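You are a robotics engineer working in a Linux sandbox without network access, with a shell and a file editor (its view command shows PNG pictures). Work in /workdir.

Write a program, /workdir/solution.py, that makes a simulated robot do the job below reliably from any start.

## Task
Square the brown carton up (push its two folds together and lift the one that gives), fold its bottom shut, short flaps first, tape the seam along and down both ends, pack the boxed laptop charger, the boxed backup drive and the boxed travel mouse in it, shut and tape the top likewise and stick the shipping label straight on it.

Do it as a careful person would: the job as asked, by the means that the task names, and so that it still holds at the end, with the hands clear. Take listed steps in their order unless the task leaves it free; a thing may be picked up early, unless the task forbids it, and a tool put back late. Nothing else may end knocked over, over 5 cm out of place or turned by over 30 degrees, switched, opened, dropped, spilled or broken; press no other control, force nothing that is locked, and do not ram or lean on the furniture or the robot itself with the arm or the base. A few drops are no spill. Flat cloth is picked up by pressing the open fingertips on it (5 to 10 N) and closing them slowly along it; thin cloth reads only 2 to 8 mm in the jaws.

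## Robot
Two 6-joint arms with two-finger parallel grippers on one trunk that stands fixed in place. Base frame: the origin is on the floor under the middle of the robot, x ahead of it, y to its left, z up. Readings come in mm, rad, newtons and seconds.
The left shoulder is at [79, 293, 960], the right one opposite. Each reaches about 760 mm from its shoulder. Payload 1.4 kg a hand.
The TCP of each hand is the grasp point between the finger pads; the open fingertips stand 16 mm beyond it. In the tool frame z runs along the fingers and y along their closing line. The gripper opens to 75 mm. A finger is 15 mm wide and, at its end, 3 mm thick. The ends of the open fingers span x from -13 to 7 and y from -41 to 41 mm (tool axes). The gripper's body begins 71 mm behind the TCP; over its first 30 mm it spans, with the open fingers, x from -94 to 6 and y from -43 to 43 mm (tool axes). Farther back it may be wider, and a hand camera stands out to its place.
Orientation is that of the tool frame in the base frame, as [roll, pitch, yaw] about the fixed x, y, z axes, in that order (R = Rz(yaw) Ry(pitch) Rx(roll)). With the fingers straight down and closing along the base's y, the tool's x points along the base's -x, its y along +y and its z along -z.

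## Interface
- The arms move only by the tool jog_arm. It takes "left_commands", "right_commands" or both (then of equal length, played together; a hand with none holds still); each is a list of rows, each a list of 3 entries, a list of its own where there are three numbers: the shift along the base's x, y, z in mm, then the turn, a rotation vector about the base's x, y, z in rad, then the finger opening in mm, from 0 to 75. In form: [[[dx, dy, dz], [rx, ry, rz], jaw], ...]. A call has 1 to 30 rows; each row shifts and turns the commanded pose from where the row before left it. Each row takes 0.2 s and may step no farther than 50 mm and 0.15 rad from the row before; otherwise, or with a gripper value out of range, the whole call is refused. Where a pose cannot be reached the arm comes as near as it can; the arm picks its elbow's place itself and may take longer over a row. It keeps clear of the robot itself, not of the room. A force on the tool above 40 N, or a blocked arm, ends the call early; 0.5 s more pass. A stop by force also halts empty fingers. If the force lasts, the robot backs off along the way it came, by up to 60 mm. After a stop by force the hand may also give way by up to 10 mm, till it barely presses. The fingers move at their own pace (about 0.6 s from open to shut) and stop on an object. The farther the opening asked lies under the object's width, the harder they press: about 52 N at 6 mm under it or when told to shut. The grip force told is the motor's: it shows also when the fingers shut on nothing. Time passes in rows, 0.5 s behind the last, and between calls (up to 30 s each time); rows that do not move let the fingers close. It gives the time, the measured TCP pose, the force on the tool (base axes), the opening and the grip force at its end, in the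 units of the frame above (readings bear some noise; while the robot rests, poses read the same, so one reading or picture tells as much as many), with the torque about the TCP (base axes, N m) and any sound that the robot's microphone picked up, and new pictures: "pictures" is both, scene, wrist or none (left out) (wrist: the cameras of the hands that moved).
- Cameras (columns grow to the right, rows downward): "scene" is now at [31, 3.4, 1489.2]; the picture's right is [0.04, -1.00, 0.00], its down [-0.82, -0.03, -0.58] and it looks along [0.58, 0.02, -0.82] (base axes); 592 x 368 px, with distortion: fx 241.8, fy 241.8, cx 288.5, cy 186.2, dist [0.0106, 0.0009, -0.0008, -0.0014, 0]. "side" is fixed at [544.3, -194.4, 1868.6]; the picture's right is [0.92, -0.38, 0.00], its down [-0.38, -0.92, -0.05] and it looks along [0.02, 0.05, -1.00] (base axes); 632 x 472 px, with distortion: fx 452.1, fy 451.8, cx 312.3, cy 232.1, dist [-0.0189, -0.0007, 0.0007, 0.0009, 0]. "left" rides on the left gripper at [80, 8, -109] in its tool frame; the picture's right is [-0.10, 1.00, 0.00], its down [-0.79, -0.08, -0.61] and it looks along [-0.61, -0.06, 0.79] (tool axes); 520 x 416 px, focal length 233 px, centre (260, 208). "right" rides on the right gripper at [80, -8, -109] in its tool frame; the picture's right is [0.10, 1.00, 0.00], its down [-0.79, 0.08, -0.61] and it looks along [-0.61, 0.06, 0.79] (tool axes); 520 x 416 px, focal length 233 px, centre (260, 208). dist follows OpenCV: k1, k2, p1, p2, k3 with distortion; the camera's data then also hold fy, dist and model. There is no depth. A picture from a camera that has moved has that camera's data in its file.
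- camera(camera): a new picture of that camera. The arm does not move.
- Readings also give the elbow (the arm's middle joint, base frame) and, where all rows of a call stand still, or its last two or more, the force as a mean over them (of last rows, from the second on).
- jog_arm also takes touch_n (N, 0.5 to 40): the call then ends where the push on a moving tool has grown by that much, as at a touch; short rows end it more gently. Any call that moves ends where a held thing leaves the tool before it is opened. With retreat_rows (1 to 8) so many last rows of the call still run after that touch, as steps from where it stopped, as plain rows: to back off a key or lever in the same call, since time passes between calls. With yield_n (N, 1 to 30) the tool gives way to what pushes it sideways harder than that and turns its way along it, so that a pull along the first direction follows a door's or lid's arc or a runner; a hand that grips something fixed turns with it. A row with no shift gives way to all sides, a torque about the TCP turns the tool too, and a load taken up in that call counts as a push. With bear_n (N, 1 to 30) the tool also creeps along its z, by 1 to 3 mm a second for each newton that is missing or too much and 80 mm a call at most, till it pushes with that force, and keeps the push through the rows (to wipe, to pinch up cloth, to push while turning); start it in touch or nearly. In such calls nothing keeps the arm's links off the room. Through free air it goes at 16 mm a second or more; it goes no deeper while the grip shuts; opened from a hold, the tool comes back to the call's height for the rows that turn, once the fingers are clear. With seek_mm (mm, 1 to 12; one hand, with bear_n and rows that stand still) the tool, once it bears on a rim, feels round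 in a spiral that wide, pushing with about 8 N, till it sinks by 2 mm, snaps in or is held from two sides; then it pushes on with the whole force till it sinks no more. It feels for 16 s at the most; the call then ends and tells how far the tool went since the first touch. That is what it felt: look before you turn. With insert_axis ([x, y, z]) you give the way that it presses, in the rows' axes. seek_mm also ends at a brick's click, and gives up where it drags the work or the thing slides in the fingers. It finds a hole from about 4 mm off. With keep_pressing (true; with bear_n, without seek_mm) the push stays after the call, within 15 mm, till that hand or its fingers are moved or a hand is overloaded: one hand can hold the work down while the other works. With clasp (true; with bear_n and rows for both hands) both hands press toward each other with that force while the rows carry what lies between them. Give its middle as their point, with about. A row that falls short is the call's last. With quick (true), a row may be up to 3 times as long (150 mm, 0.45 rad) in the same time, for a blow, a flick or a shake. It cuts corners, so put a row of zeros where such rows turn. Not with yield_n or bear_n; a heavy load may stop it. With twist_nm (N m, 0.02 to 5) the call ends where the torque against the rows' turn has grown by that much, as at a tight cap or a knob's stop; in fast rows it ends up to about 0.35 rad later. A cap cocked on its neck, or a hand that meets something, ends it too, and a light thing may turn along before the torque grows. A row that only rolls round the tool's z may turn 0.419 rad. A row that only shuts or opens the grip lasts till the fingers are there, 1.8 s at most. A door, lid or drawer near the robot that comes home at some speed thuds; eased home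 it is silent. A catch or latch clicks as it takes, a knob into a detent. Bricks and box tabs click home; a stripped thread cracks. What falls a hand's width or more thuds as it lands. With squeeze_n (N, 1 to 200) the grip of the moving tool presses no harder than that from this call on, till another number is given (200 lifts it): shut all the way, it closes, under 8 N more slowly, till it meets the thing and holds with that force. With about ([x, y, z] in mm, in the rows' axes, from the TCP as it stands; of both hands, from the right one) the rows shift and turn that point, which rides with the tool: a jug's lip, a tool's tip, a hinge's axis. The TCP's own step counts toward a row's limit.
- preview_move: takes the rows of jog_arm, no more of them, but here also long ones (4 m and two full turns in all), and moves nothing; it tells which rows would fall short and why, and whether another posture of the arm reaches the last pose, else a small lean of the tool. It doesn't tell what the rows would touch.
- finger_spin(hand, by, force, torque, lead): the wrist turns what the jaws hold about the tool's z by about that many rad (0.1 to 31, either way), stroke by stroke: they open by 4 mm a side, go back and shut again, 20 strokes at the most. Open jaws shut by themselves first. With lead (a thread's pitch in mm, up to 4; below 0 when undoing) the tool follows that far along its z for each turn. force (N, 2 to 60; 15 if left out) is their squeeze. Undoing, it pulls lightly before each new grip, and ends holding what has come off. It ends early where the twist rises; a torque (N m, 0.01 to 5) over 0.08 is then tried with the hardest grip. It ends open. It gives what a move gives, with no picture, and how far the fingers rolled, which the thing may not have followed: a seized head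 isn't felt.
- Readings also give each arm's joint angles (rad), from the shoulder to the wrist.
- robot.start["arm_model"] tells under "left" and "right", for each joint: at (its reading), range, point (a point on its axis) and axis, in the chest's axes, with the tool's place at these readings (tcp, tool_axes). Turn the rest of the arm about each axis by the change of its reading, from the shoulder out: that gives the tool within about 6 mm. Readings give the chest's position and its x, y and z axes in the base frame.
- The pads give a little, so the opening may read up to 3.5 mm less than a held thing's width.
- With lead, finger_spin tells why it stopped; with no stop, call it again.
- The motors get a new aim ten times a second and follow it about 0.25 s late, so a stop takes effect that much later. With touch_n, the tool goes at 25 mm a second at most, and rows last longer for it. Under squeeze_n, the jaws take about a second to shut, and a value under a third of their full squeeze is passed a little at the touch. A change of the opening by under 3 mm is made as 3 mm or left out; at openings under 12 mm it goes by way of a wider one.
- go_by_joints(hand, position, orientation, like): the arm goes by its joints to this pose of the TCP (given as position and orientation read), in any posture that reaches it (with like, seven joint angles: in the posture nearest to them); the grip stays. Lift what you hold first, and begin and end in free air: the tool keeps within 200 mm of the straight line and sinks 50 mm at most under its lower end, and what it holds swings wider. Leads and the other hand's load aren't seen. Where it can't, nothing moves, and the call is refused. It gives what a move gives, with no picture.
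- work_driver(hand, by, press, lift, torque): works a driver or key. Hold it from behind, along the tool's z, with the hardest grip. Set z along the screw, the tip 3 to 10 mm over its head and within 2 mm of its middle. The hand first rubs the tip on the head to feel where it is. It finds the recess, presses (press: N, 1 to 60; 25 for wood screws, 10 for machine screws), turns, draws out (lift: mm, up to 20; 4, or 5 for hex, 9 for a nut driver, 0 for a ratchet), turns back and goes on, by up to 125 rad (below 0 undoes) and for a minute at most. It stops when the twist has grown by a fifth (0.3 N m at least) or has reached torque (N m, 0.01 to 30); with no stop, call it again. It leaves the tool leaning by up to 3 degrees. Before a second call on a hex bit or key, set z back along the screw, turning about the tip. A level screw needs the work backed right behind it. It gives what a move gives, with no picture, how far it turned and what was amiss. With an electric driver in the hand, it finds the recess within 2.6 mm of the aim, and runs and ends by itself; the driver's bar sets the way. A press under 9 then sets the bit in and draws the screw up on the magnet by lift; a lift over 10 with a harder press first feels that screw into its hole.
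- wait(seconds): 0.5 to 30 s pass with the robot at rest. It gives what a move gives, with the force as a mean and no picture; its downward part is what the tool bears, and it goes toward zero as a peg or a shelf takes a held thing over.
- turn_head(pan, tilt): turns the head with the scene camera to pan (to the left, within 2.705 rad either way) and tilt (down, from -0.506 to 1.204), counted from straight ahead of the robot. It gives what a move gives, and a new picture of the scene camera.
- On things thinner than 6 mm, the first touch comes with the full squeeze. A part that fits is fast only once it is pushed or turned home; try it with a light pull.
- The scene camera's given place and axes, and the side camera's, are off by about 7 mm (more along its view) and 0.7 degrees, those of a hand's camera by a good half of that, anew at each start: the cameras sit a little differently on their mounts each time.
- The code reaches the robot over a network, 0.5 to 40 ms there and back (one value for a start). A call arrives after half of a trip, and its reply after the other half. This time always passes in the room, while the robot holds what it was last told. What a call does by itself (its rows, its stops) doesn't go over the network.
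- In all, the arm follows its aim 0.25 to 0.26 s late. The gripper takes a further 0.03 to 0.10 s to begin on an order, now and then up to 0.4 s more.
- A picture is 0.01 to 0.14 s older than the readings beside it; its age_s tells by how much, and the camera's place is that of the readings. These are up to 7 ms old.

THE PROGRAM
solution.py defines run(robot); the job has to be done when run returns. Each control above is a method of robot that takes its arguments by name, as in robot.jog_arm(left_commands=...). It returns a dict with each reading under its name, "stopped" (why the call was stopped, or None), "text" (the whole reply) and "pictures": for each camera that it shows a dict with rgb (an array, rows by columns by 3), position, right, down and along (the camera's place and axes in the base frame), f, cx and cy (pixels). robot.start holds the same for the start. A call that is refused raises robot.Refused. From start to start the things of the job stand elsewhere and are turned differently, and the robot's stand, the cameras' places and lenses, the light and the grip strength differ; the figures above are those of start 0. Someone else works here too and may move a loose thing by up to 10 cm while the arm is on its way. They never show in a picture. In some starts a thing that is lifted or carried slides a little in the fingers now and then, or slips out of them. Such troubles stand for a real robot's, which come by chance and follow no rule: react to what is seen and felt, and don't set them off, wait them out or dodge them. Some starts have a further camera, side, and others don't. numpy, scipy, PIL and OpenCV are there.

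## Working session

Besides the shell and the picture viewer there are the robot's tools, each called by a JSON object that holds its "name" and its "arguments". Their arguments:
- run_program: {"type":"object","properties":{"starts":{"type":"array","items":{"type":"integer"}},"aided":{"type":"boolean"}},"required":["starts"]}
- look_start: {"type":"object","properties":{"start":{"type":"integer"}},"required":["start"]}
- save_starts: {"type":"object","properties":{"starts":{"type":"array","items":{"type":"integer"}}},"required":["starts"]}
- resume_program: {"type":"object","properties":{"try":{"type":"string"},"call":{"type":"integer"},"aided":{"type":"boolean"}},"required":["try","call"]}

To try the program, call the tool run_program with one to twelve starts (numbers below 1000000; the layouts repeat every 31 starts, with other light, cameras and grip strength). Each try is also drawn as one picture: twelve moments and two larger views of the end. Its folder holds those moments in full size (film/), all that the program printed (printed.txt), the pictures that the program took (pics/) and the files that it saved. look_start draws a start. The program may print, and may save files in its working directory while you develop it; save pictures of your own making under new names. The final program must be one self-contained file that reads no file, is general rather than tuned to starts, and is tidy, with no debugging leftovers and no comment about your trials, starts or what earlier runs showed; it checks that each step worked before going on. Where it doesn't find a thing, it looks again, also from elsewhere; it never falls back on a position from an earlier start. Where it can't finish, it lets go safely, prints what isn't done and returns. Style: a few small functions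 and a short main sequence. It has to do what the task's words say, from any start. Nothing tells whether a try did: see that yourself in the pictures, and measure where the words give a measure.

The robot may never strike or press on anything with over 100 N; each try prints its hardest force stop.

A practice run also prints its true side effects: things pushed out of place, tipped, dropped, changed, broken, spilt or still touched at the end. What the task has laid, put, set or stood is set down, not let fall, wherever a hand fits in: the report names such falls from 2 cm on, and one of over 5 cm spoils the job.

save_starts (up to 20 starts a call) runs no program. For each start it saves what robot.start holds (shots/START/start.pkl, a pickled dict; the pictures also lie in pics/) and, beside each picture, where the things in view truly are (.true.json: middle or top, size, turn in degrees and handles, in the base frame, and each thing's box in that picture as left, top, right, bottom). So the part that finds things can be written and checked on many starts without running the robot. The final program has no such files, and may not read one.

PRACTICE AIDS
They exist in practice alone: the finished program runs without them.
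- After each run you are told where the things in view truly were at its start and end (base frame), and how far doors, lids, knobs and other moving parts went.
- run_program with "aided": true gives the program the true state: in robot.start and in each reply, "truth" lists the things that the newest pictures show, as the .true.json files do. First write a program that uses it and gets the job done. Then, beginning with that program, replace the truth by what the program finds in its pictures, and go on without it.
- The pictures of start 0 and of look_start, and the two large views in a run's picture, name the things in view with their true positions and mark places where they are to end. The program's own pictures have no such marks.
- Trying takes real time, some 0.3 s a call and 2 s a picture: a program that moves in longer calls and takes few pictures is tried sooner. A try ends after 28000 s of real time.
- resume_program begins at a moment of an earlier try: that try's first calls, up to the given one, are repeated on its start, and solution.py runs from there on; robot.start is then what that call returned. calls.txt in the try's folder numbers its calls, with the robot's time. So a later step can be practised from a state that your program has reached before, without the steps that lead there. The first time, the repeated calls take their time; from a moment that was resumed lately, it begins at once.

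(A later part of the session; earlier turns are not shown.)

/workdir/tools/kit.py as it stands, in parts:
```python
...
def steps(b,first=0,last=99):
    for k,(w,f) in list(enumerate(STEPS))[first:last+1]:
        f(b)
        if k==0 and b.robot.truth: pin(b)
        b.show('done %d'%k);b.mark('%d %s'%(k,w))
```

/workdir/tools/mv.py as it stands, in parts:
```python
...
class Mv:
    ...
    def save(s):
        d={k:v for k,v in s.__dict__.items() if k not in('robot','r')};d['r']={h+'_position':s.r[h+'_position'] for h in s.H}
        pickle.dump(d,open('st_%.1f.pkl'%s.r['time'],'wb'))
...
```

View /tmp/m.png

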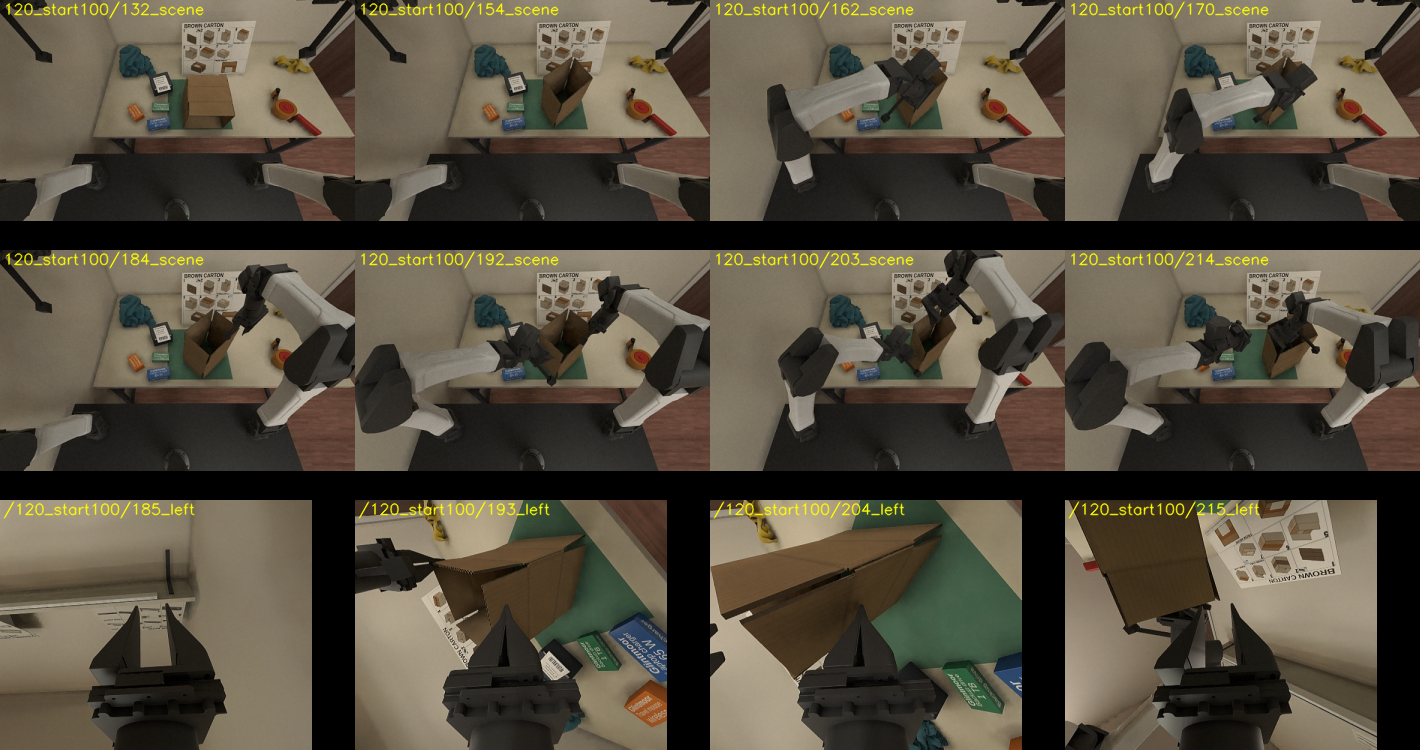

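```bash
cd /workdir && cp solution.py backup/final_120.py && tools/sol <<'EOF'
steps(b)
EOF
```

```text
(no output)
```

{"name": "run_program", "arguments": {"starts": [100,0,25,3,5,17,14,102], "aided": true}}

```text
start 100: the program ran to its end; ended at 885 s after 512 calls; force stops 0; side effects: none; picture: runs/121_start100/film.png
truly, at the start (base frame, mm): brown carton middle [408.0, -149.0, 742.0], turned -79.0 degrees; boxed laptop charger middle [348.0, 95.0, 757.0], turned -79.0 degrees; brown carton inside top [369.0, -156.0, 818.0], turned -79.0 degrees; boxed backup drive middle [454.0, 88.0, 752.0], turned -91.0 degrees; boxed travel mouse middle [418.0, 230.0, 758.0], turned -144.0 degrees; shipping label middle [581.0, 83.0, 815.0], turned -72.0 degrees; brown carton left bottom flap middle [324.0, -135.0, 748.0], turned to 0.0 degrees (shut 90.0, open 0.0); brown carton left wall middle [402.0, -119.0, 748.0], turned to 2.0 degrees (shut 90.0, open 0.0); brown carton front bottom flap middle [326.0, -165.0, 742.0], turned to 0.0 degrees (shut 90.0, open 0.0); brown carton back bottom flap middle [355.0, -312.0, 751.0], turned to 0.0 degrees (shut 90.0, open 0.0); brown carton back wall middle [437.0, -295.0, 751.0], turned to 178.0 degrees (shut 90.0, open 0.0); brown carton left top flap middle [480.0, -103.0, 748.0], turned to 0.0 degrees (shut 90.0, open 0.0); brown carton front top flap middle [490.0, -132.0, 742.0], turned to 0.0 degrees (shut 90.0, open 0.0); brown carton back top flap middle [520.0, -279.0, 751.0], turned to 0.0 degrees (shut 90.0, open 0.0); label feeder middle [606.0, 91.0, 777.0], turned -72.0 degrees; red tape gun middle [472.0, -542.0, 769.0], turned -5.0 degrees
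truly, at the end (base frame, mm): brown carton middle [516.0, -113.0, 787.0], turned -46.0 degrees; boxed laptop charger middle [441.0, -190.0, 764.0], turned 133.0 degrees; brown carton inside top [461.0, -166.0, 748.0], turned -46.0 degrees; boxed backup drive middle [362.0, 44.0, 752.0], turned 62.0 degrees; boxed travel mouse middle [418.0, 230.0, 758.0], turned -144.0 degrees; shipping label middle [581.0, 83.0, 815.0], turned -72.0 degrees; brown carton left top flap middle [387.0, -88.0, 867.0], turned to 0.2 degrees (shut 90.0, open 0.0); brown carton left wall middle [387.0, -88.0, 787.0], turned to 89.9 degrees (shut 90.0, open 0.0); brown carton left bottom flap middle [413.0, -116.0, 746.0], turned to 89.8 degrees (shut 90.0, open 0.0); brown carton front top flap middle [520.0, -110.0, 871.0], turned to -6.5 degrees (shut 90.0, open 0.0); brown carton front bottom flap middle [489.0, -139.0, 742.0], turned to 90.1 degrees (shut 90.0, open 0.0); brown carton back bottom flap middle [433.0, -192.0, 742.0], turned to 90.1 degrees (shut 90.0, open 0.0); brown carton back wall middle [405.0, -219.0, 787.0], turned to 90.1 degrees (shut 90.0, open 0.0); brown carton back top flap middle [406.0, -218.0, 871.0], turned to 1.1 degrees (shut 90.0, open 0.0); label feeder middle [606.0, 91.0, 777.0], turned -72.0 degrees; brown carton right bottom flap middle [508.0, -215.0, 746.0], turned to 89.8 degrees (shut 90.0, open 0.0)
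truly, parts that move: brown carton left bottom flap turns from 90 (shut) to 0 (open) degrees: 0 at the start, 0 to 90 on the way, 89.8 at the end; brown carton left wall turns from 90 (shut) to 0 (open) degrees: 2 at the start, 2 to 135 on the way, 89.9 at the end; brown carton front bottom flap turns from 90 (shut) to 0 (open) degrees: 0 at the start, -14.9 to 90.3 on the way, 90.1 at the end; brown carton back bottom flap turns from 90 (shut) to 0 (open) degrees: 0 at the start, -24.7 to 90.3 on the way, 90.1 at the end; brown carton back wall turns from 90 (shut) to 0 (open) degrees: 178 at the start, 45 to 178 on the way, 90.1 at the end; brown carton left top flap turns from 90 (shut) to 0 (open) degrees: 0 at the start, 0 to 1.9 on the way, 0.2 at the end; brown carton front top flap turns from 90 (shut) to 0 (open) degrees: 0 at the start, -27 to 2.6 on the way, -6.5 at the end; brown carton back top flap turns from 90 (shut) to 0 (open) degrees: 0 at the start, -0.8 to 2.4 on the way, 1.1 at the end

start 0: the program ran to its end; ended at 399 s after 216 calls; force stops 0; side effects: carton left bottom is still touched; picture: runs/121_start0/film.png
truly, at the start (base frame, mm): brown carton middle [526.0, -158.0, 742.0], turned -86.0 degrees; boxed laptop charger middle [401.0, 106.0, 757.0], turned 69.0 degrees; brown carton inside top [486.0, -161.0, 818.0], turned -86.0 degrees; boxed backup drive middle [509.0, 51.0, 752.0], turned 73.0 degrees; boxed travel mouse middle [490.0, 237.0, 758.0], turned 179.0 degrees; shipping label middle [607.0, 66.0, 815.0], turned -94.0 degrees; brown carton left bottom flap middle [444.0, -134.0, 748.0], turned to 0.0 degrees (shut 90.0, open 0.0); brown carton front bottom flap middle [442.0, -165.0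, 742.0], turned to 0.0 degrees (shut 90.0, open 0.0); brown carton back bottom flap middle [454.0, -314.0, 751.0], turned to 0.0 degrees (shut 90.0, open 0.0); brown carton left wall middle [523.0, -128.0, 748.0], turned to 2.0 degrees (shut 90.0, open 0.0); label feeder middle [633.0, 64.0, 777.0], turned -94.0 degrees; brown carton back wall middle [537.0, -308.0, 751.0], turned to 178.0 degrees (shut 90.0, open 0.0); brown carton left top flap middle [603.0, -122.0, 748.0], turned to 0.0 degrees (shut 90.0, open 0.0); brown carton front top flap middle [609.0, -152.0, 742.0], turned to 0.0 degrees (shut 90.0, open 0.0); brown carton back top flap middle [621.0, -301.0, 751.0], turned to 0.0 degrees (shut 90.0, open 0.0)
truly, at the end (base frame, mm): brown carton middle [394.0, -254.0, 861.0], turned -61.0 degrees; boxed laptop charger middle [401.0, 106.0, 757.0], turned 69.0 degrees; brown carton inside top [461.0, -217.0, 901.0], turned -61.0 degrees; boxed backup drive middle [509.0, 51.0, 752.0], turned 73.0 degrees; boxed travel mouse middle [490.0, 237.0, 758.0], turned 179.0 degrees; shipping label middle [607.0, 66.0, 815.0], turned -94.0 degrees; brown carton front bottom flap middle [393.0, -254.0, 945.0], turned to -1.2 degrees (shut 90.0, open 0.0); brown carton left bottom flap middle [417.0, -139.0, 941.0], turned to -1.1 degrees (shut 90.0, open 0.0); brown carton left wall middle [417.0, -139.0, 861.0], turned to 76.2 degrees (shut 90.0, open 0.0); brown carton back bottom flap middle [545.0, -212.0, 945.0], turned to -4.9 degrees (shut 90.0, open 0.0); brown carton back wall middle [542.0, -213.0, 862.0], turned to 103.8 degrees (shut 90.0, open 0.0); brown carton right bottom flap middle [514.0, -310.0, 937.0], turned to 27.3 degrees (shut 90.0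, open 0.0); brown carton front top flap middle [390.0, -256.0, 778.0], turned to -8.0 degrees (shut 90.0, open 0.0); brown carton left top flap middle [418.0, -140.0, 781.0], turned to 0.3 degrees (shut 90.0, open 0.0); brown carton right wall middle [519.0, -327.0, 861.0], turned to 76.2 degrees (shut 90.0, open 0.0); brown carton back top flap middle [542.0, -213.0, 778.0], turned to 1.1 degrees (shut 90.0, open 0.0)
truly, parts that move: brown carton left bottom flap turns from 90 (shut) to 0 (open) degrees: 0 at the start, -2.2 to 0.3 on the way, -1.1 at the end; brown carton front bottom flap turns from 90 (shut) to 0 (open) degrees: 0 at the start, -7.9 to 0.1 on the way, -1.2 at the end; brown carton back bottom flap turns from 90 (shut) to 0 (open) degrees: 0 at the start, -24.4 to 2.1 on the way, -4.9 at the end; brown carton left wall turns from 90 (shut) to 0 (open) degrees: 2 at the start, 2 to 135 on the way, 76.2 at the end; brown carton back wall turns from 90 (shut) to 0 (open) degrees: 178 at the start, 45 to 178 on the way, 103.8 at the end; brown carton left top flap turns from 90 (shut) to 0 (open) degrees: 0 at the start, 0 to 0.4 on the way, 0.3 at the end; brown carton front top flap turns from 90 (shut) to 0 (open) degrees: 0 at the start, -23.7 to 1.3 on the way, -8 at the end; brown carton back top flap turns from 90 (shut) to 0 (open) degrees: 0 at the start, 0 to 1.4 on the way, 1.1 at the end

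start 25: the program ran to its end; ended at 968 s after 552 calls; force stops 1, the hardest at 47 N; side effects: carton back top is still touched; carton right top is still touched; picture: runs/121_start25/film.png
truly, at the start (base frame, mm): boxed laptop charger middle [453.0, 49.0, 757.0], turned -1.0 degrees; brown carton inside top [529.0, -184.0, 818.0], turned -115.0 degrees; boxed backup drive middle [630.0, 90.0, 752.0], turned -29.0 degrees; boxed travel mouse middle [487.0, 214.0, 758.0], turned -118.0 degrees; shipping label middle [753.0, 65.0, 815.0], turned -94.0 degrees; brown carton front bottom flap middle [489.0, -166.0, 742.0], turned to 0.0 degrees (shut 90.0, open 0.0); brown carton left bottom flap middle [505.0, -140.0, 748.0], turned to 0.0 degrees (shut 90.0, open 0.0); brown carton back bottom flap middle [426.0, -302.0, 751.0], turned to 0.0 degrees (shut 90.0, open 0.0); brown carton right bottom flap middle [417.0, -331.0, 744.0], turned to -0.0 degrees (shut 90.0, open 0.0); brown carton left wall middle [578.0, -174.0, 748.0], turned to 2.0 degrees (shut 90.0, open 0.0); brown carton back wall middle [502.0, -337.0, 751.0], turned to 178.0 degrees (shut 90.0, open 0.0); brown carton left top flap middle [650.0, -207.0, 748.0], turned to 0.0 degrees (shut 90.0, open 0.0); brown carton front top flap middle [641.0, -236.0, 742.0], turned to 0.0 degrees (shut 90.0, open 0.0); brown carton back top flap middle [578.0, -372.0, 751.0], turned to 0.0 degrees (shut 90.0, open 0.0)
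truly, at the end (base frame, mm): brown carton middle [519.0, -119.0, 787.0], turned -48.0 degrees; boxed laptop charger middle [435.0, -197.0, 764.0], turned 133.0 degrees; brown carton inside top [461.0, -170.0, 748.0], turned -48.0 degrees; boxed backup drive middle [489.0, -152.0, 759.0], turned 132.0 degrees; boxed travel mouse middle [488.0, -150.0, 789.0], turned 131.0 degrees; shipping label middle [753.0, 65.0, 815.0], turned -94.0 degrees; brown carton right top flap middle [512.0, -228.0, 852.0], turned to 52.9 degrees (shut 90.0, open 0.0); brown carton back top flap middle [401.0, -225.0, 871.0], turned to -7.5 degrees (shut 90.0, open 0.0); brown carton left top flap middle [390.0, -91.0, 867.0], turned to 0.3 degrees (shut 90.0, open 0.0); brown carton back wall middle [404.0, -222.0, 787.0], turned to 90.2 degrees (shut 90.0, open 0.0); brown carton right wall middle [533.0, -250.0, 787.0], turned to 89.8 degrees (shut 90.0, open 0.0); brown carton left wall middle [390.0, -91.0, 787.0], turned to 89.8 degrees (shut 90.0, open 0.0); brown carton right bottom flap middle [507.0, -222.0, 745.0], turned to 89.8 degrees (shut 90.0, open 0.0); brown carton back bottom flap middle [433.0, -197.0, 742.0], turned to 90.1 degrees (shut 90.0, open 0.0); brown carton front top flap middle [522.0, -117.0, 871.0], turned to -5.9 degrees (shut 90.0, open 0.0); brown carton left bottom flap middle [416.0, -119.0, 745.0], turned to 89.8 degrees (shut 90.0, open 0.0)
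truly, parts that move: brown carton front bottom flap turns from 90 (shut) to 0 (open) degrees: 0 at the start, -7.8 to 90.3 on the way, 90.1 at the end; brown carton left bottom flap turns from 90 (shut) to 0 (open) degrees: 0 at the start, 0 to 90.3 on the way, 89.8 at the end; brown carton back bottom flap turns from 90 (shut) to 0 (open) degrees: 0 at the start, -25.4 to 90.3 on the way, 90.1 at the end; brown carton right bottom flap turns from 90 (shut) to 0 (open) degrees: -0 at the start, -0 to 96.6 on the way, 89.8 at the end; brown carton left wall turns from 90 (shut) to 0 (open) degrees: 2 at the start, 2 to 135 on the way, 89.8 at the end; brown carton back wall turns from 90 (shut) to 0 (open) degrees: 178 at the start, 45 to 178 on the way, 90.2 at the end; brown carton left top flap turns from 90 (shut) to 0 (open) degrees: 0 at the start, 0 to 0.4 on the way, 0.3 at the end; brown carton front top flap turns from 90 (shut) to 0 (open) degrees: 0 at the start, -27.5 to 2.7 on the way, -5.9 at the end

start 3: the program ran to its end; ended at 531 s after 297 calls; force stops 0; side effects: carton back bottom is still touched; carton front bottom is still touched; ct gun is still touched; picture: runs/121_start3/film.png
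truly, at the start (base frame, mm): brown carton middle [465.0, -90.0, 742.0], turned -64.0 degrees; boxed laptop charger middle [390.0, 225.0, 757.0], turned -94.0 degrees; brown carton inside top [429.0, -108.0, 818.0], turned -64.0 degrees; boxed backup drive middle [496.0, 177.0, 752.0], turned 17.0 degrees; boxed travel mouse middle [379.0, 362.0, 758.0], turned 103.0 degrees; shipping label middle [614.0, 184.0, 815.0], turned -84.0 degrees; brown carton left bottom flap middle [380.0, -98.0, 748.0], turned to 0.0 degrees (shut 90.0, open 0.0); brown carton front bottom flap middle [390.0, -127.0, 742.0], turned to 0.0 degrees (shut 90.0, open 0.0); brown carton left wall middle [452.0, -63.0, 748.0], turned to 2.0 degrees (shut 90.0, open 0.0); label feeder middle [639.0, 187.0, 777.0], turned -84.0 degrees; brown carton back bottom flap middle [456.0, -262.0, 751.0], turned to 0.0 degrees (shut 90.0, open 0.0); brown carton left top flap middle [523.0, -28.0, 748.0], turned to 0.0 degrees (shut 90.0, open 0.0); brown carton front top flap middle [540.0, -53.0, 742.0], turned to 0.0 degrees (shut 90.0, open 0.0); brown carton back wall middle [531.0, -225.0, 751.0], turned to 178.0 degrees (shut 90.0, open 0.0); brown carton back top flap middle [606.0, -188.0, 751.0], turned to 0.0 degrees (shut 90.0, open 0.0)
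truly, at the end (base frame, mm): brown carton middle [406.0, -221.0, 861.0], turned -50.0 degrees; boxed laptop charger middle [390.0, 225.0, 757.0], turned -94.0 degrees; brown carton inside top [465.0, -172.0, 901.0], turned -50.0 degrees; boxed backup drive middle [496.0, 177.0, 752.0], turned 17.0 degrees; boxed travel mouse middle [379.0, 362.0, 758.0], turned 103.0 degrees; shipping label middle [614.0, 184.0, 815.0], turned -84.0 degrees; brown carton left bottom flap middle [420.0, -119.0, 903.0], turned to 90.0 degrees (shut 90.0, open 0.0); brown carton left wall middle [396.0, -90.0, 861.0], turned to 89.8 degrees (shut 90.0, open 0.0); brown carton front bottom flap middle [435.0, -197.0, 907.0], turned to 90.3 degrees (shut 90.0, open 0.0); brown carton back bottom flap middle [494.0, -147.0, 907.0], turned to 90.3 degrees (shut 90.0, open 0.0); red tape gun middle [563.0, -305.0, 1033.0], turned 131.0 degrees; brown carton back wall middle [523.0, -122.0, 861.0], turned to 90.2 degrees (shut 90.0, open 0.0); brown carton right bottom flap middle [509.0, -224.0, 903.0], turned to 90.0 degrees (shut 90.0, open 0.0); brown carton left top flap middle [396.0, -90.0, 781.0], turned to -0.1 degrees (shut 90.0, open 0.0); brown carton front top flap middle [407.0, -221.0, 778.0], turned to 1.3 degrees (shut 90.0, open 0.0); brown carton back top flap middle [523.0, -122.0, 778.0], turned to 1.1 degrees (shut 90.0, open 0.0)
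truly, parts that move: brown carton left bottom flap turns from 90 (shut) to 0 (open) degrees: 0 at the start, 0 to 93.4 on the way, 90 at the end; brown carton front bottom flap turns from 90 (shut) to 0 (open) degrees: 0 at the start, -15.8 to 90.3 on the way, 90.3 at the end; brown carton left wall turns from 90 (shut) to 0 (open) degrees: 2 at the start, 2 to 135 on the way, 89.8 at the end; brown carton back bottom flap turns from 90 (shut) to 0 (open) degrees: 0 at the start, -24.1 to 90.3 on the way, 90.3 at the end; brown carton left top flap turns from 90 (shut) to 0 (open) degrees: 0 at the start, -0.1 to 0.3 on the way, -0.1 at the end; brown carton front top flap turns from 90 (shut) to 0 (open) degrees: 0 at the start, -3.4 to 1.3 on the way, 1.3 at the end; brown carton back wall turns from 90 (shut) to 0 (open) degrees: 178 at the start, 45 to 178 on the way, 90.2 at the end; brown carton back top flap turns from 90 (shut) to 0 (open) degrees: 0 at the start, 0 to 1.5 on the way, 1.1 at the end

start 5: the program ran to its end; ended at 1422 s after 856 calls; force stops 0; side effects: none; picture: runs/121_start5/film.png
truly, at the start (base frame, mm): boxed laptop charger middle [348.0, 81.0, 757.0], turned 114.0 degrees; brown carton inside top [457.0, -115.0, 818.0], turned -114.0 degrees; boxed backup drive middle [493.0, 98.0, 752.0], turned -91.0 degrees; boxed travel mouse middle [414.0, 276.0, 758.0], turned 77.0 degrees; shipping label middle [592.0, 166.0, 815.0], turned -99.0 degrees; brown carton back bottom flap middle [355.0, -234.0, 751.0], turned to 0.0 degrees (shut 90.0, open 0.0); brown carton front bottom flap middle [417.0, -97.0, 742.0], turned to 0.0 degrees (shut 90.0, open 0.0); brown carton right bottom flap middle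 [346.0, -263.0, 744.0], turned to -0.0 degrees (shut 90.0, open 0.0); brown carton left bottom flap middle [433.0, -71.0, 748.0], turned to 0.0 degrees (shut 90.0, open 0.0); brown carton back wall middle [432.0, -268.0, 751.0], turned to 178.0 degrees (shut 90.0, open 0.0); brown carton left wall middle [506.0, -104.0, 748.0], turned to 2.0 degrees (shut 90.0, open 0.0); brown carton back top flap middle [508.0, -303.0, 751.0], turned to 0.0 degrees (shut 90.0, open 0.0); brown carton front top flap middle [570.0, -166.0, 742.0], turned to 0.0 degrees (shut 90.0, open 0.0); brown carton left top flap middle [578.0, -137.0, 748.0], turned to 0.0 degrees (shut 90.0, open 0.0); label feeder middle [617.0, 163.0, 777.0], turned -99.0 degrees
truly, at the end (base frame, mm): brown carton middle [523.0, -123.0, 787.0], turned -50.0 degrees; shipping label middle [448.0, -181.0, 835.0], turned -141.0 degrees
truly, parts that move: brown carton back bottom flap turns from 90 (shut) to 0 (open) degrees: 0 at the start, -24.6 to 90.3 on the way, 90 at the end; brown carton front bottom flap turns from 90 (shut) to 0 (open) degrees: 0 at the start, -20.7 to 90.3 on the way, 90 at the end; brown carton right bottom flap turns from 90 (shut) to 0 (open) degrees: -0 at the start, -0.1 to 93.3 on the way, 89.7 at the end; brown carton left bottom flap turns from 90 (shut) to 0 (open) degrees: 0 at the start, 0 to 90 on the way, 89.7 at the end; brown carton back wall turns from 90 (shut) to 0 (open) degrees: 178 at the start, 45 to 178 on the way, 90 at the end; brown carton left wall turns from 90 (shut) to 0 (open) degrees: 2 at the start, 2 to 135 on the way, 90 at the end; brown carton back top flap turns from 90 (shut) to 0 (open) degrees: 0 at the start, -6.5 to 90.3 on the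 way, 90.2 at the end; brown carton front top flap turns from 90 (shut) to 0 (open) degrees: 0 at the start, -27.9 to 90.3 on the way, 90.2 at the end

start 17: the program ran to its end; ended at 378 s after 208 calls; force stops 0; side effects: carton left bottom is still touched; picture: runs/121_start17/film.png
truly, at the start (base frame, mm): boxed laptop charger middle [420.0, 90.0, 757.0], turned -90.0 degrees; brown carton inside top [460.0, -198.0, 818.0], turned -72.0 degrees; boxed backup drive middle [534.0, 77.0, 752.0], turned -148.0 degrees; boxed travel mouse middle [430.0, 212.0, 758.0], turned -159.0 degrees; shipping label middle [651.0, 66.0, 815.0], turned -92.0 degrees; brown carton left bottom flap middle [412.0, -182.0, 748.0], turned to 0.0 degrees (shut 90.0, open 0.0); brown carton front bottom flap middle [418.0, -212.0, 742.0], turned to 0.0 degrees (shut 90.0, open 0.0); brown carton left wall middle [488.0, -157.0, 748.0], turned to 2.0 degrees (shut 90.0, open 0.0); brown carton back bottom flap middle [465.0, -354.0, 751.0], turned to 0.0 degrees (shut 90.0, open 0.0); brown carton back wall middle [545.0, -328.0, 751.0], turned to 178.0 degrees (shut 90.0, open 0.0); brown carton left top flap middle [564.0, -132.0, 748.0], turned to 0.0 degrees (shut 90.0, open 0.0); brown carton front top flap middle [577.0, -159.0, 742.0], turned to 0.0 degrees (shut 90.0, open 0.0); brown carton back top flap middle [624.0, -302.0, 751.0], turned to 0.0 degrees (shut 90.0, open 0.0)
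truly, at the end (base frame, mm): brown carton middle [414.0, -244.0, 861.0], turned -64.0 degrees; boxed laptop charger middle [420.0, 90.0, 757.0], turned -90.0 degrees; brown carton inside top [483.0, -211.0, 901.0], turned -64.0 degrees; boxed backup drive middle [534.0, 77.0, 752.0], turned -148.0 degrees; boxed travel mouse middle [430.0, 212.0, 758.0], turned -159.0 degrees; shipping label middle [651.0, 66.0, 815.0], turned -92.0 degrees; brown carton front bottom flap middle [413.0, -244.0, 945.0], turned to -1.0 degrees (shut 90.0, open 0.0); brown carton left bottom flap middle [443.0, -132.0, 941.0], turned to 0.6 degrees (shut 90.0, open 0.0); brown carton left wall middle [443.0, -131.0, 861.0], turned to 76.3 degrees (shut 90.0, open 0.0); brown carton back bottom flap middle [567.0, -210.0, 945.0], turned to -5.5 degrees (shut 90.0, open 0.0); brown carton back wall middle [564.0, -211.0, 861.0], turned to 103.7 degrees (shut 90.0, open 0.0); brown carton right bottom flap middle [531.0, -308.0, 938.0], turned to 25.0 degrees (shut 90.0, open 0.0); brown carton right wall middle [535.0, -324.0, 861.0], turned to 76.3 degrees (shut 90.0, open 0.0); brown carton front top flap middle [409.0, -246.0, 777.0], turned to -9.0 degrees (shut 90.0, open 0.0); brown carton left top flap middle [443.0, -131.0, 781.0], turned to 0.0 degrees (shut 90.0, open 0.0); brown carton back top flap middle [563.0, -211.0, 778.0], turned to 1.2 degrees (shut 90.0, open 0.0)
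truly, parts that move: brown carton left bottom flap turns from 90 (shut) to 0 (open) degrees: 0 at the start, 0 to 0.7 on the way, 0.6 at the end; brown carton front bottom flap turns from 90 (shut) to 0 (open) degrees: 0 at the start, -7.5 to 0.6 on the way, -1 at the end; brown carton left wall turns from 90 (shut) to 0 (open) degrees: 2 at the start, 2 to 135 on the way, 76.3 at the end; brown carton back bottom flap turns from 90 (shut) to 0 (open) degrees: 0 at the start, -25.1 to 1.8 on the way, -5.5 at the end; brown carton back wall turns from 90 (shut) to 0 (open) degrees: 178 at the start, 45 to 178 on the way, 103.7 at the end; brown carton left top flap turns from 90 (shut) to 0 (open) degrees: 0 at the start, 0 to 0 on the way, 0 at the end; brown carton front top flap turns from 90 (shut) to 0 (open) degrees: 0 at the start, -25.2 to 3.4 on the way, -9 at the end; brown carton back top flap turns from 90 (shut) to 0 (open) degrees: 0 at the start, 0 to 1.8 on the way, 1.2 at the end

start 14: the program ran to its end; ended at 1201 s after 701 calls; force stops 0; side effects: carton front top is still touched; picture: runs/121_start14/film.png
truly, at the start (base frame, mm): brown carton middle [484.0, -190.0, 742.0], turned -74.0 degrees; boxed laptop charger middle [393.0, 28.0, 757.0], turned 89.0 degrees; brown carton inside top [446.0, -200.0, 818.0], turned -74.0 degrees; boxed backup drive middle [477.0, 105.0, 752.0], turned -92.0 degrees; boxed travel mouse middle [433.0, 233.0, 758.0], turned -145.0 degrees; shipping label middle [626.0, 91.0, 815.0], turned -52.0 degrees; brown carton left bottom flap middle [399.0, -182.0, 748.0], turned to 0.0 degrees (shut 90.0, open 0.0); brown carton front bottom flap middle [404.0, -212.0, 742.0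], turned to 0.0 degrees (shut 90.0, open 0.0); brown carton left wall middle [476.0, -161.0, 748.0], turned to 2.0 degrees (shut 90.0, open 0.0); brown carton back bottom flap middle [444.0, -357.0, 751.0], turned to 0.0 degrees (shut 90.0, open 0.0); brown carton left top flap middle [553.0, -139.0, 748.0], turned to 0.0 degrees (shut 90.0, open 0.0); brown carton front top flap middle [565.0, -167.0, 742.0], turned to 0.0 degrees (shut 90.0, open 0.0); brown carton back wall middle [525.0, -334.0, 751.0], turned to 178.0 degrees (shut 90.0, open 0.0); brown carton back top flap middle [606.0, -311.0, 751.0], turned to 0.0 degrees (shut 90.0, open 0.0); label feeder middle [647.0, 107.0, 777.0], turned -52.0 degrees
truly, at the end (base frame, mm): brown carton middle [520.0, -116.0, 787.0], turned -50.0 degrees; boxed laptop charger middle [440.0, -193.0, 764.0], turned -50.0 degrees; boxed backup drive middle [490.0, -148.0, 759.0], turned -49.0 degrees; boxed travel mouse middle [491.0, -143.0, 789.0], turned 130.0 degrees; shipping label middle [626.0, 91.0, 815.0], turned -52.0 degrees; brown carton left top flap middle [417.0, -113.0, 830.0], turned to 88.5 degrees (shut 90.0, open 0.0); brown carton left wall middle [392.0, -84.0, 787.0], turned to 89.9 degrees (shut 90.0, open 0.0); brown carton front top flap middle [492.0, -139.0, 845.0], turned to 71.8 degrees (shut 90.0, open 0.0); brown carton back top flap middle [401.0, -216.0, 871.0], turned to -2.3 degrees (shut 90.0, open 0.0); brown carton back wall middle [403.0, -215.0, 787.0], turned to 90.1 degrees (shut 90.0, open 0.0); brown carton back bottom flap middle [432.0, -190.0, 742.0], turned to 90.0 degrees (shut 90.0, open 0.0); brown carton right top flap middle [506.0, -218.0, 830.0], turned to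 88.5 degrees (shut 90.0, open 0.0); brown carton right bottom flap middle [506.0, -218.0, 745.0], turned to 89.7 degrees (shut 90.0, open 0.0); brown carton right wall middle [530.0, -247.0, 787.0], turned to 89.9 degrees (shut 90.0, open 0.0); label feeder middle [647.0, 107.0, 777.0], turned -52.0 degrees
truly, parts that move: brown carton left bottom flap turns from 90 (shut) to 0 (open) degrees: 0 at the start, 0 to 90 on the way, 89.7 at the end; brown carton front bottom flap turns from 90 (shut) to 0 (open) degrees: 0 at the start, -16.8 to 90.3 on the way, 90 at the end; brown carton left wall turns from 90 (shut) to 0 (open) degrees: 2 at the start, 2 to 135 on the way, 89.9 at the end; brown carton back bottom flap turns from 90 (shut) to 0 (open) degrees: 0 at the start, -24.5 to 90.3 on the way, 90 at the end; brown carton left top flap turns from 90 (shut) to 0 (open) degrees: 0 at the start, 0 to 93.4 on the way, 88.5 at the end; brown carton front top flap turns from 90 (shut) to 0 (open) degrees: 0 at the start, -27.1 to 71.8 on the way, 71.8 at the end; brown carton back wall turns from 90 (shut) to 0 (open) degrees: 178 at the start, 45 to 178 on the way, 90.1 at the end; brown carton back top flap turns from 90 (shut) to 0 (open) degrees: 0 at the start, -8.7 to 2 on the way, -2.3 at the end

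start 102: the program ran to its end; ended at 1412 s after 839 calls; force stops 0; side effects: none; picture: runs/121_start102/film.png
truly, at the start (base frame, mm): brown carton middle [480.0, -138.0, 742.0], turned -53.0 degrees; boxed laptop charger middle [412.0, 84.0, 757.0], turned -99.0 degrees; brown carton inside top [448.0, -162.0, 818.0], turned -53.0 degrees; boxed backup drive middle [546.0, 54.0, 752.0], turned -34.0 degrees; boxed travel mouse middle [464.0, 217.0, 758.0], turned -104.0 degrees; shipping label middle [662.0, 112.0, 815.0], turned -94.0 degrees; brown carton left bottom flap middle [398.0, -163.0, 748.0], turned to 0.0 degrees (shut 90.0, open 0.0); brown carton front bottom flap middle [413.0, -189.0, 742.0], turned to 0.0 degrees (shut 90.0, open 0.0); brown carton left wall middle [462.0, -114.0, 748.0], turned to 2.0 degrees (shut 90.0, open 0.0); brown carton left top flap middle [525.0, -66.0, 748.0], turned to 0.0 degrees (shut 90.0, open 0.0); brown carton back bottom flap middle [504.0, -308.0, 751.0], turned to 0.0 degrees (shut 90.0, open 0.0); brown carton front top flap middle [547.0, -88.0, 742.0], turned to 0.0 degrees (shut 90.0, open 0.0); brown carton back wall middle [571.0, -258.0, 751.0], turned to 178.0 degrees (shut 90.0, open 0.0); label feeder middle [688.0, 110.0, 777.0], turned -94.0 degrees; brown carton back top flap middle [637.0, -207.0, 751.0], turned to 0.0 degrees (shut 90.0, open 0.0)
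truly, at the end (base frame, mm): brown carton middle [523.0, -118.0, 787.0], turned -49.0 degrees; shipping label middle [448.0, -175.0, 835.0], turned -140.0 degrees
truly, parts that move: brown carton left bottom flap turns from 90 (shut) to 0 (open) degrees: 0 at the start, 0 to 92.3 on the way, 89.7 at the end; brown carton front bottom flap turns from 90 (shut) to 0 (open) degrees: 0 at the start, -16.8 to 90.3 on the way, 90 at the end; brown carton left wall turns from 90 (shut) to 0 (open) degrees: 2 at the start, 2 to 135 on the way, 90 at the end; brown carton left top flap turns from 90 (shut) to 0 (open) degrees: 0 at the start, 0 to 92 on the way, 89.9 at the end; brown carton back bottom flap turns from 90 (shut) to 0 (open) degrees: 0 at the start, -23.3 to 90.3 on the way, 90 at the end; brown carton front top flap turns from 90 (shut) to 0 (open) degrees: 0 at the start, -27.7 to 90.3 on the way, 90.2 at the end; brown carton back wall turns from 90 (shut) to 0 (open) degrees: 178 at the start, 45 to 178 on the way, 90 at the end; brown carton back top flap turns from 90 (shut) to 0 (open) degrees: 0 at the start, -8.4 to 90.3 on the way, 90.2 at the end
```

```bash
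cd /workdir && tools/sm 121 "FAILED|RETRY|TROUBLE|ANCHOR|RELOC"
```

```text
== 121_start0 3 fold the short bottom flaps call 209 t 390.2
 # RELOCATE [462.7 -175.6 133. -3.8 -0.8 38.3 -6. -4.2] [505. -180. 185. -3.8 -0.8 38.3 -6. -4.2]
FAILED Trouble('the flap is not in the fingers') [('steps', 139), ('shut_long_flaps', 1647), ('crease_far_flap', 1603), ('pinch_flap', 1469)]
== 121_start100 6 turn the carton over call 406 t 691.3
 # RETRY drive the drive has been moved
 # RETRY drive the drive has been moved
 # RETRY drive the drive has been moved
FAILED Trouble('the drive has been moved') [('steps', 139), ('pack_all', 1964), ('persist', 1093), ('pack', 1956), ('pick_item', 1901), ('confirm', 1064)]
== 121_start102 12 put the tape gun back call 839 t 1411.6
== 121_start14 8 fold the short top flaps call 688 t 1181.5
 # RETRY carton the carton does not give
 # ANCHOR right [22.3 -4.1 4.4]
 TROUBLE a pose is out of reach ['right hand out of reach, approached as far as the arm can: row 3 (row 3: joint 4 at its end (1 is at the shoulder); short by 17 mm and 0.035 rad)'] [array([423, 60, 933])]
 # RETRY charger a pose is out of reach
 TROUBLE stopped in row 4 (left hand): the held thing left the tool; the commanded pose is now the measured o [] [array([414, 58, 801])]
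 # RETRY charger stopped in row 4 (left hand): the held thing left the tool; the commanded pose is now the measured one
 TROUBLE a pose is out of reach ["left hand out of reach, approached as far as the arm can: row 6 (row 6: the arm would meet the robot's body; short by 9 mm and 0.07 rad)"] [array([428, -109, 853])]
FAILED Trouble('a pose is out of reach') [('steps', 139), ('shut_long_flaps', 1647), ('crease_far_flap', 1607), ('move', 677), ('play', 27), ('play', 743)]
== 121_start17 3 fold the short bottom flaps call 201 t 369.4
FAILED Trouble('the flap is not in the fingers') [('steps', 139), ('shut_long_flaps', 1647), ('crease_far_flap', 1603), ('pinch_flap', 1469)]
== 121_start25 7 pack it call 536 t 944.7
 TROUBLE stopped in row 17 (right hand): the force on the tool passed its limit at 47 N (the readings are fro [] [array([458, -265, 857])]
FAILED Trouble('stopped in row 17 (right hand): the force on the tool passed its limit at 47 N (the readings are from after the stop); the commanded pose is [('steps', 139), ('shut_short_flaps', 1571), ('move', 677), ('play', 27),
== 121_start3 4 fold the long bottom flaps call 275 t 493.9
FAILED Trouble('the roller has left its track') [('steps', 139), ('tape_seam', 1762), ('lay', 1714), ('to', 1708)]
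== 121_start5 12 put the tape gun back call 856 t 1421.8
 TROUBLE stopped in row 6 (right hand): the held thing left the tool; the commanded pose is now the measured [] [array([348, 81, 819])]
 # RETRY charger stopped in row 6 (right hand): the held thing left the tool; the commanded pose is now the measured one
 TROUBLE stopped in row 11 (right hand): the held thing left the tool; the commanded pose is now the measured [] [array([464, -525, 815])]
 # RETRY gun stopped in row 11 (right hand): the held thing left the tool; the commanded pose is now the measured one
```

```bash
cd /workdir && cat > tools/seg <<'EOF'
#!/bin/bash
# tools/seg run from to [width]: log between two MARK regexes
sed -E 's/ +/ /g; s/\[ /[/g; s/\.0([], ])/\1/g' /workdir/runs/$1/log.txt | awk -v a="$2" -v b="$3" '$0~a{p=1} p{print} p&&$0~b{exit}' | grep -v "^ ?" | cut -c1-${4:-150}
EOF
chmod +x tools/seg; tools/seg 121_start17 "done 2" "MARK 3"
```

```text
 > done 2 [394 -205 861] yaw -49 tilt 90 bbf=-5.5 lw=71.7 
MARK 2 stand it bottom up call 144 t 291.9
go:897 295 r [438 -301 1337] e [-1 -1 -1] [0 1 0] F [0 0 0] g75 
 # ease left 14 (-50, 50, -1)
go:897 298 l [315 -117 1018] e [-3 0 -4] [1 1 -1] F [1 -2 1] g30 
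 # fit glance carton 0.40 [463.7 -176. 131. -18.5 -3.4 -0.3 -0.4 -6.5] ERR along -0.6 across -1.6 yaw -0.2
pinch_fla:1467 300 l [340 -146 973] e [-4 2 1] [0 0 0] F [-2 2 0] g30 
pinch_fla:1468 302 l [341 -145 973] e [-3 3 1] [0 0 0] F [-1 1 1] g3 
pinch_fla:1470 303 l [342 -146 972] e [-2 2 0] [1 0 0] F [-3 3 5] g3 
draw_to:1554 304 l [353 -165 973] e [-2 1 1] [0 1 -1] F [-1 3 0] g3 
draw_to:1555 306 l [349 -171 972] e [1 1 1] [1 -1 0] F [0 -2 7] g3 
 # fit glance carton 0.21 [475.8 -190.9 131.3 -13.1 -1.2 -0.4 -7.9 -6.9] ERR along -1 across -3.2 yaw -0.1
 # ease right -4 (61, 60, 0)
go:897 312 r [516 -318 979] e [2 -1 4] [-1 -1 0] F [-1 0 1] g0 
shut_shor:1571 316 r [479 -252 931] e [13 0 26] [0 -5 1] F [-2 0 37] g0 
 > right [425 -211 857] yaw -46 tilt 86 bbf=-5.5 fbf=-6.8 ftf=-25.2 lw=91 rbf=48.9 
shut_shor:1573 318 r [499 -290 977] e [1 0 2] [-1 0 0] F [-2 0 -1] g0 
withdraw:1484 319 l [350 -173 974] e [2 -1 3] [0 0 0] F [-1 2 -1] g30 
withdraw:1485 321 l [330 -162 1002] e [0 -4 -1] [0 0 -1] F [1 0 0] g30 
go:897 325 l [440 303 1336] e [0 3 -2] [0 1 1] F [0 0 1] g30 
 > free [411 -225 861] yaw -46 tilt 90 bbf=-5.5 ftf=-8.4 lw=85.8 rbf=24.1 
 # ease right 14 (-44, 65, 5)
go:896 330 r [497 -271 1103] e [2 3 -1] [0 0 1] F [1 0 0] g0 !!2
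go:897 332 r [443 -272 1025] e [0 1 1] [0 1 0] F [1 1 1] g30 
 # fit glance carton 0.51 [469.2 -177.9 133.4 -3.3 -0.1 40.1 -0.6 -6.3] ERR along -0.8 across -2.5 yaw -0.0
pinch_fla:1467 334 r [464 -293 972] e [-3 -2 7] [-1 0 -1] F [-3 -2 6] g30 
pinch_fla:1468 336 r [470 -291 973] e [3 -1 8] [0 -1 0] F [-2 1 6] g3 
pinch_fla:1470 337 r [470 -290 972] e [3 0 7] [0 -1 0] F [0 1 10] g3 
shut_shor:1578 338 r [467 -293 971] e [3 1 7] [0 -1 -1] F [0 2 14] g3 
 # ease left 20 (-49, 40, -90)
go:897 342 l [339 -105 977] e [-3 1 2] [0 0 -1] F [0 0 0] g0 
 # fit glance carton 0.13 [473.1 -168. 127.5 -4.2 -0.1 41.5 -4. -8.5] ERR along 16.1 across 0.4 yaw -7.0
press_fla:1530 345 l [366 -103 965] e [-2 2 0] [0 0 0] F [-1 1 0] g0 
follow:691 347 l [383 -126 962] e [1 0 1] [0 -1 0] F [-1 1 0] g0 
follow:691 348 l [392 -138 940] e [-1 5 -7] [2 0 0] F [-3 4 0] g0 
follow:691 349 l [400 -147 917] e [-3 4 -6] [1 0 0] F [1 0 1] g0 
follow:691 351 l [398 -132 889] e [-7 12 -16] [4 2 0] F [-1 -1 1] g0 
 > left [438 -251 873] yaw -46 tilt 88 bbf=-5.5 fbf=-4.5 ftf=-14.4 lw=82 rbf=25 
withdraw:1484 352 r [463 -294 965] e [-1 0 0] [0 1 0] F [-1 0 -1] g29 
withdraw:1485 354 r [453 -286 998] e [2 1 -3] [0 0 0] F [0 0 -1] g29 
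 # ease right 11 (41, 70, 0)
go:897 358 r [509 -253 1020] e [2 -2 4] [0 -1 -1] F [-3 0 -2] g75 
 # fit glance carton 0.17 [478. -183.2 127.5 -4.1 85.6 39.9 -0.5 -4.3] ERR along 27.3 across 0.2 yaw -5.1
press_fla:1530 361 r [499 -251 953] e [-2 -1 -2] [0 1 0] F [3 0 0] g75 
follow:691 362 r [483 -237 938] e [-12 3 -6] [1 3 0] F [1 1 -1] g75 
follow:691 363 r [487 -231 932] e [-10 3 0] [1 2 0] F [-1 0 0] g75 
follow:691 364 r [485 -225 917] e [-10 4 -2] [1 2 0] F [1 -1 1] g75 
follow:691 366 r [487 -227 903] e [-7 1 0] [0 1 0] F [0 0 1] g75 
 > right [432 -249 861] yaw -47 tilt 90 bbf=-5.5 ftf=-9 lw=82 rbf=25 
withdraw:1484 367 l [404 -141 913] e [-1 2 -7] [1 0 0] F [-1 0 -1] g0 
withdraw:1485 368 l [383 -111 972] e [2 -2 2] [0 -1 0] F [2 -2 0] g0 
 > covered [432 -250 861] yaw -47 tilt 90 bbf=-5.5 ftf=-9 lw=82 rbf=25 
 > done 3 [432 -250 861] yaw -47 tilt 90 bbf=-5.5 ftf=-9 lw=82 rbf=25 
MARK 3 fold the short bottom flaps call 201 t 369.4
```

```bash
cd /workdir && grep -h "ease right" runs/1{10,13,21}_*/log.txt | grep -E "\((5|6|7|8)[0-9], (50|55|60|65), " | awk '{print $4,$5,$6,$7}' | sort | uniq -c | sort -k1nr | head -12; grep -h -A1 "shut_shor:15[67]. .* r .*g0" runs/1{10,13,21}_*/log.txt | grep -B1 "> right" | grep -v "^--" | sed -E 's/ +/ /g; s/\[ /[/g' | paste - - | sed -E 's/shut_shor:[0-9]+ [0-9]+ r //; s/ g0//; s/> right \[[^]]*\] yaw [^ ]* //; s/\.0//g' | cut -c1-150
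```

```text
      5 -3 (71, 60, 15)
      4 -4 (61, 60, 0)
      3 -2 (71, 60, 15)
      3 -3 (61, 60, 0)
      2 -1 (71, 60, 15)
      2 -2 (70, 60, 15)
      2 1 (61, 65, 0)
      2 25 (50, 55, 0)
      2 25 (51, 55, 0)
      1 -1 (71, 55, 30)
      1 -1 (71, 60, 30)
      1 -2 (60, 60, 15)
[477 -248 930] e [18 1 25] [1 -5 1] F [-2 0 36] 	 tilt 87 bbf=-4.8 fbf=-7.9 ftf=-23.7 lw=89.8 rbf=48.3 
[458 -252 911] e [-7 3 6] [0 1 0] F [-1 1 8] 	 tilt 89 bbf=-5.2 fbf=-7.6 ftf=-1.9 lw=87.4 rbf=85.8 
[455 -251 909] e [-5 1 4] [1 0 0] F [0 0 8] 	 tilt 88 bbf=-5.5 fbf=-6.1 lw=87.3 rbf=85.7 
[454 -247 836] e [-9 2 3] [0 1 0] F [-1 0 5] 	 tilt 90 bbf=90.1 btf=-8.4 ftf=-5.8 lbf=89.8 lw=90 rbf=89.8 rtf=84.6 
[458 -250 912] e [-4 2 7] [1 0 0] F [1 0 11] 	 tilt 88 bbf=-7.4 fbf=-6.5 lw=87.1 rbf=83.6 
[451 -249 834] e [-9 0 1] [0 2 0] F [-1 -1 4] 	 tilt 90 bbf=90.1 btf=-8.7 ftf=-5.9 lbf=89.8 lw=89.9 rbf=89.8 rtf=86.7 
[479 -252 931] e [13 0 26] [0 -5 1] F [-2 0 37] 	 tilt 86 bbf=-5.5 fbf=-6.8 ftf=-25.2 lw=91 rbf=48.9 
[458 -253 911] e [-4 1 6] [1 1 0] F [0 1 12] 	 tilt 89 bbf=-6.4 fbf=-7.5 lw=87.2 rbf=83.6 
[454 -252 909] e [-6 0 4] [0 1 0] F [1 0 8] 	 tilt 89 bbf=-4.4 fbf=-7.2 ftf=-1.9 lw=87.4 rbf=86.7 
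[467 -250 911] e [2 1 6] [1 -1 0] F [1 0 18] 	 tilt 87 bbf=-5.3 fbf=-5.5 lw=87.3 rbf=84 
[448 -253 835] e [-7 1 2] [1 1 0] F [1 1 6] 	 tilt 90 bbf=90.1 btf=-6.5 fbf=90.1 ftf=-6.9 lw=90 rbf=89.8 rtf=84.7 
```

```bash
cd /workdir && cat tools/g5.py | head -30
```

```text
import sys; sys.path.insert(0,'/workdir/tools')
from kit import *
explain(6)
for x,y,psi in eval(sys.argv[1]):
  for rm in eval(sys.argv[2]):
    b=dry('108_start2',2);b.belief.set('carton',[x,y,psi,-16*(rm>100),0,0,0,-5],[1]*8,partial(box_shape,rm));b.travel(left=REST,right=REST)
    print(x,y,psi,rm);job.work_place=lambda b:np.array([x,y,psi]);shut_short_flaps(b);shut_long_flaps(b)
```

```bash
cd /workdir && for r in 121_start17 121_start0 121_start25; do ls runs/$r/pics/*.png | tail -$([ $r = 121_start25 ] && echo 5 || echo 22) | xargs -n1 basename | tr '\n' ' '; echo; done
```

```text
180_scene.png 181_left.png 182_right.png 185_side.png 191_side.png 194_scene.png 195_left.png 196_right.png 202_scene.png 203_left.png 204_right.png 210_side.png 214_scene.png 215_left.png 216_right.png 222_side.png 225_side.png 226_side.png 229_scene.png 230_left.png 231_right.png 234_side.png 
189_scene.png 190_left.png 191_right.png 194_side.png 200_side.png 203_scene.png 204_left.png 205_right.png 211_scene.png 212_left.png 213_right.png 219_side.png 223_scene.png 224_left.png 225_right.png 231_side.png 234_side.png 235_side.png 238_scene.png 239_left.png 240_right.png 243_side.png 
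576_right.png 582_scene.png 583_left.png 584_right.png 587_side.png 
```

```bash
cd /workdir && python3 - <<'EOF'
from PIL import Image
import glob
fs=['runs/121_start17/pics/185_side.png','runs/121_start0/pics/194_side.png',sorted(glob.glob('runs/121_start17/film/*'))[-3],sorted(glob.glob('runs/121_start25/film/*'))[-1]]
print(fs,[Image.open(f).size for f in fs])
W=Image.new('RGB',(1260,860))
for k,f in enumerate(fs):
    im=Image.open(f).convert('RGB')
    if k<2: im=im.crop((200,170,410,330)).resize((630,480),Image.LANCZOS)
    else: w,h=im.size; im=im.crop((int(w*.45),int(h*.15),int(w*.85),int(h*.55))).resize((630,380),Image.LANCZOS)
    W.paste(im,(630*(k%2),480*(k//2)))
W.save('/tmp/m.png')
EOF
```

```text
['runs/121_start17/pics/185_side.png', 'runs/121_start0/pics/194_side.png', 'runs/121_start17/film/09_283s.png', 'runs/121_start25/film/11_968s.png'] [(632, 472), (632, 472), (640, 400), (640, 400)]
```

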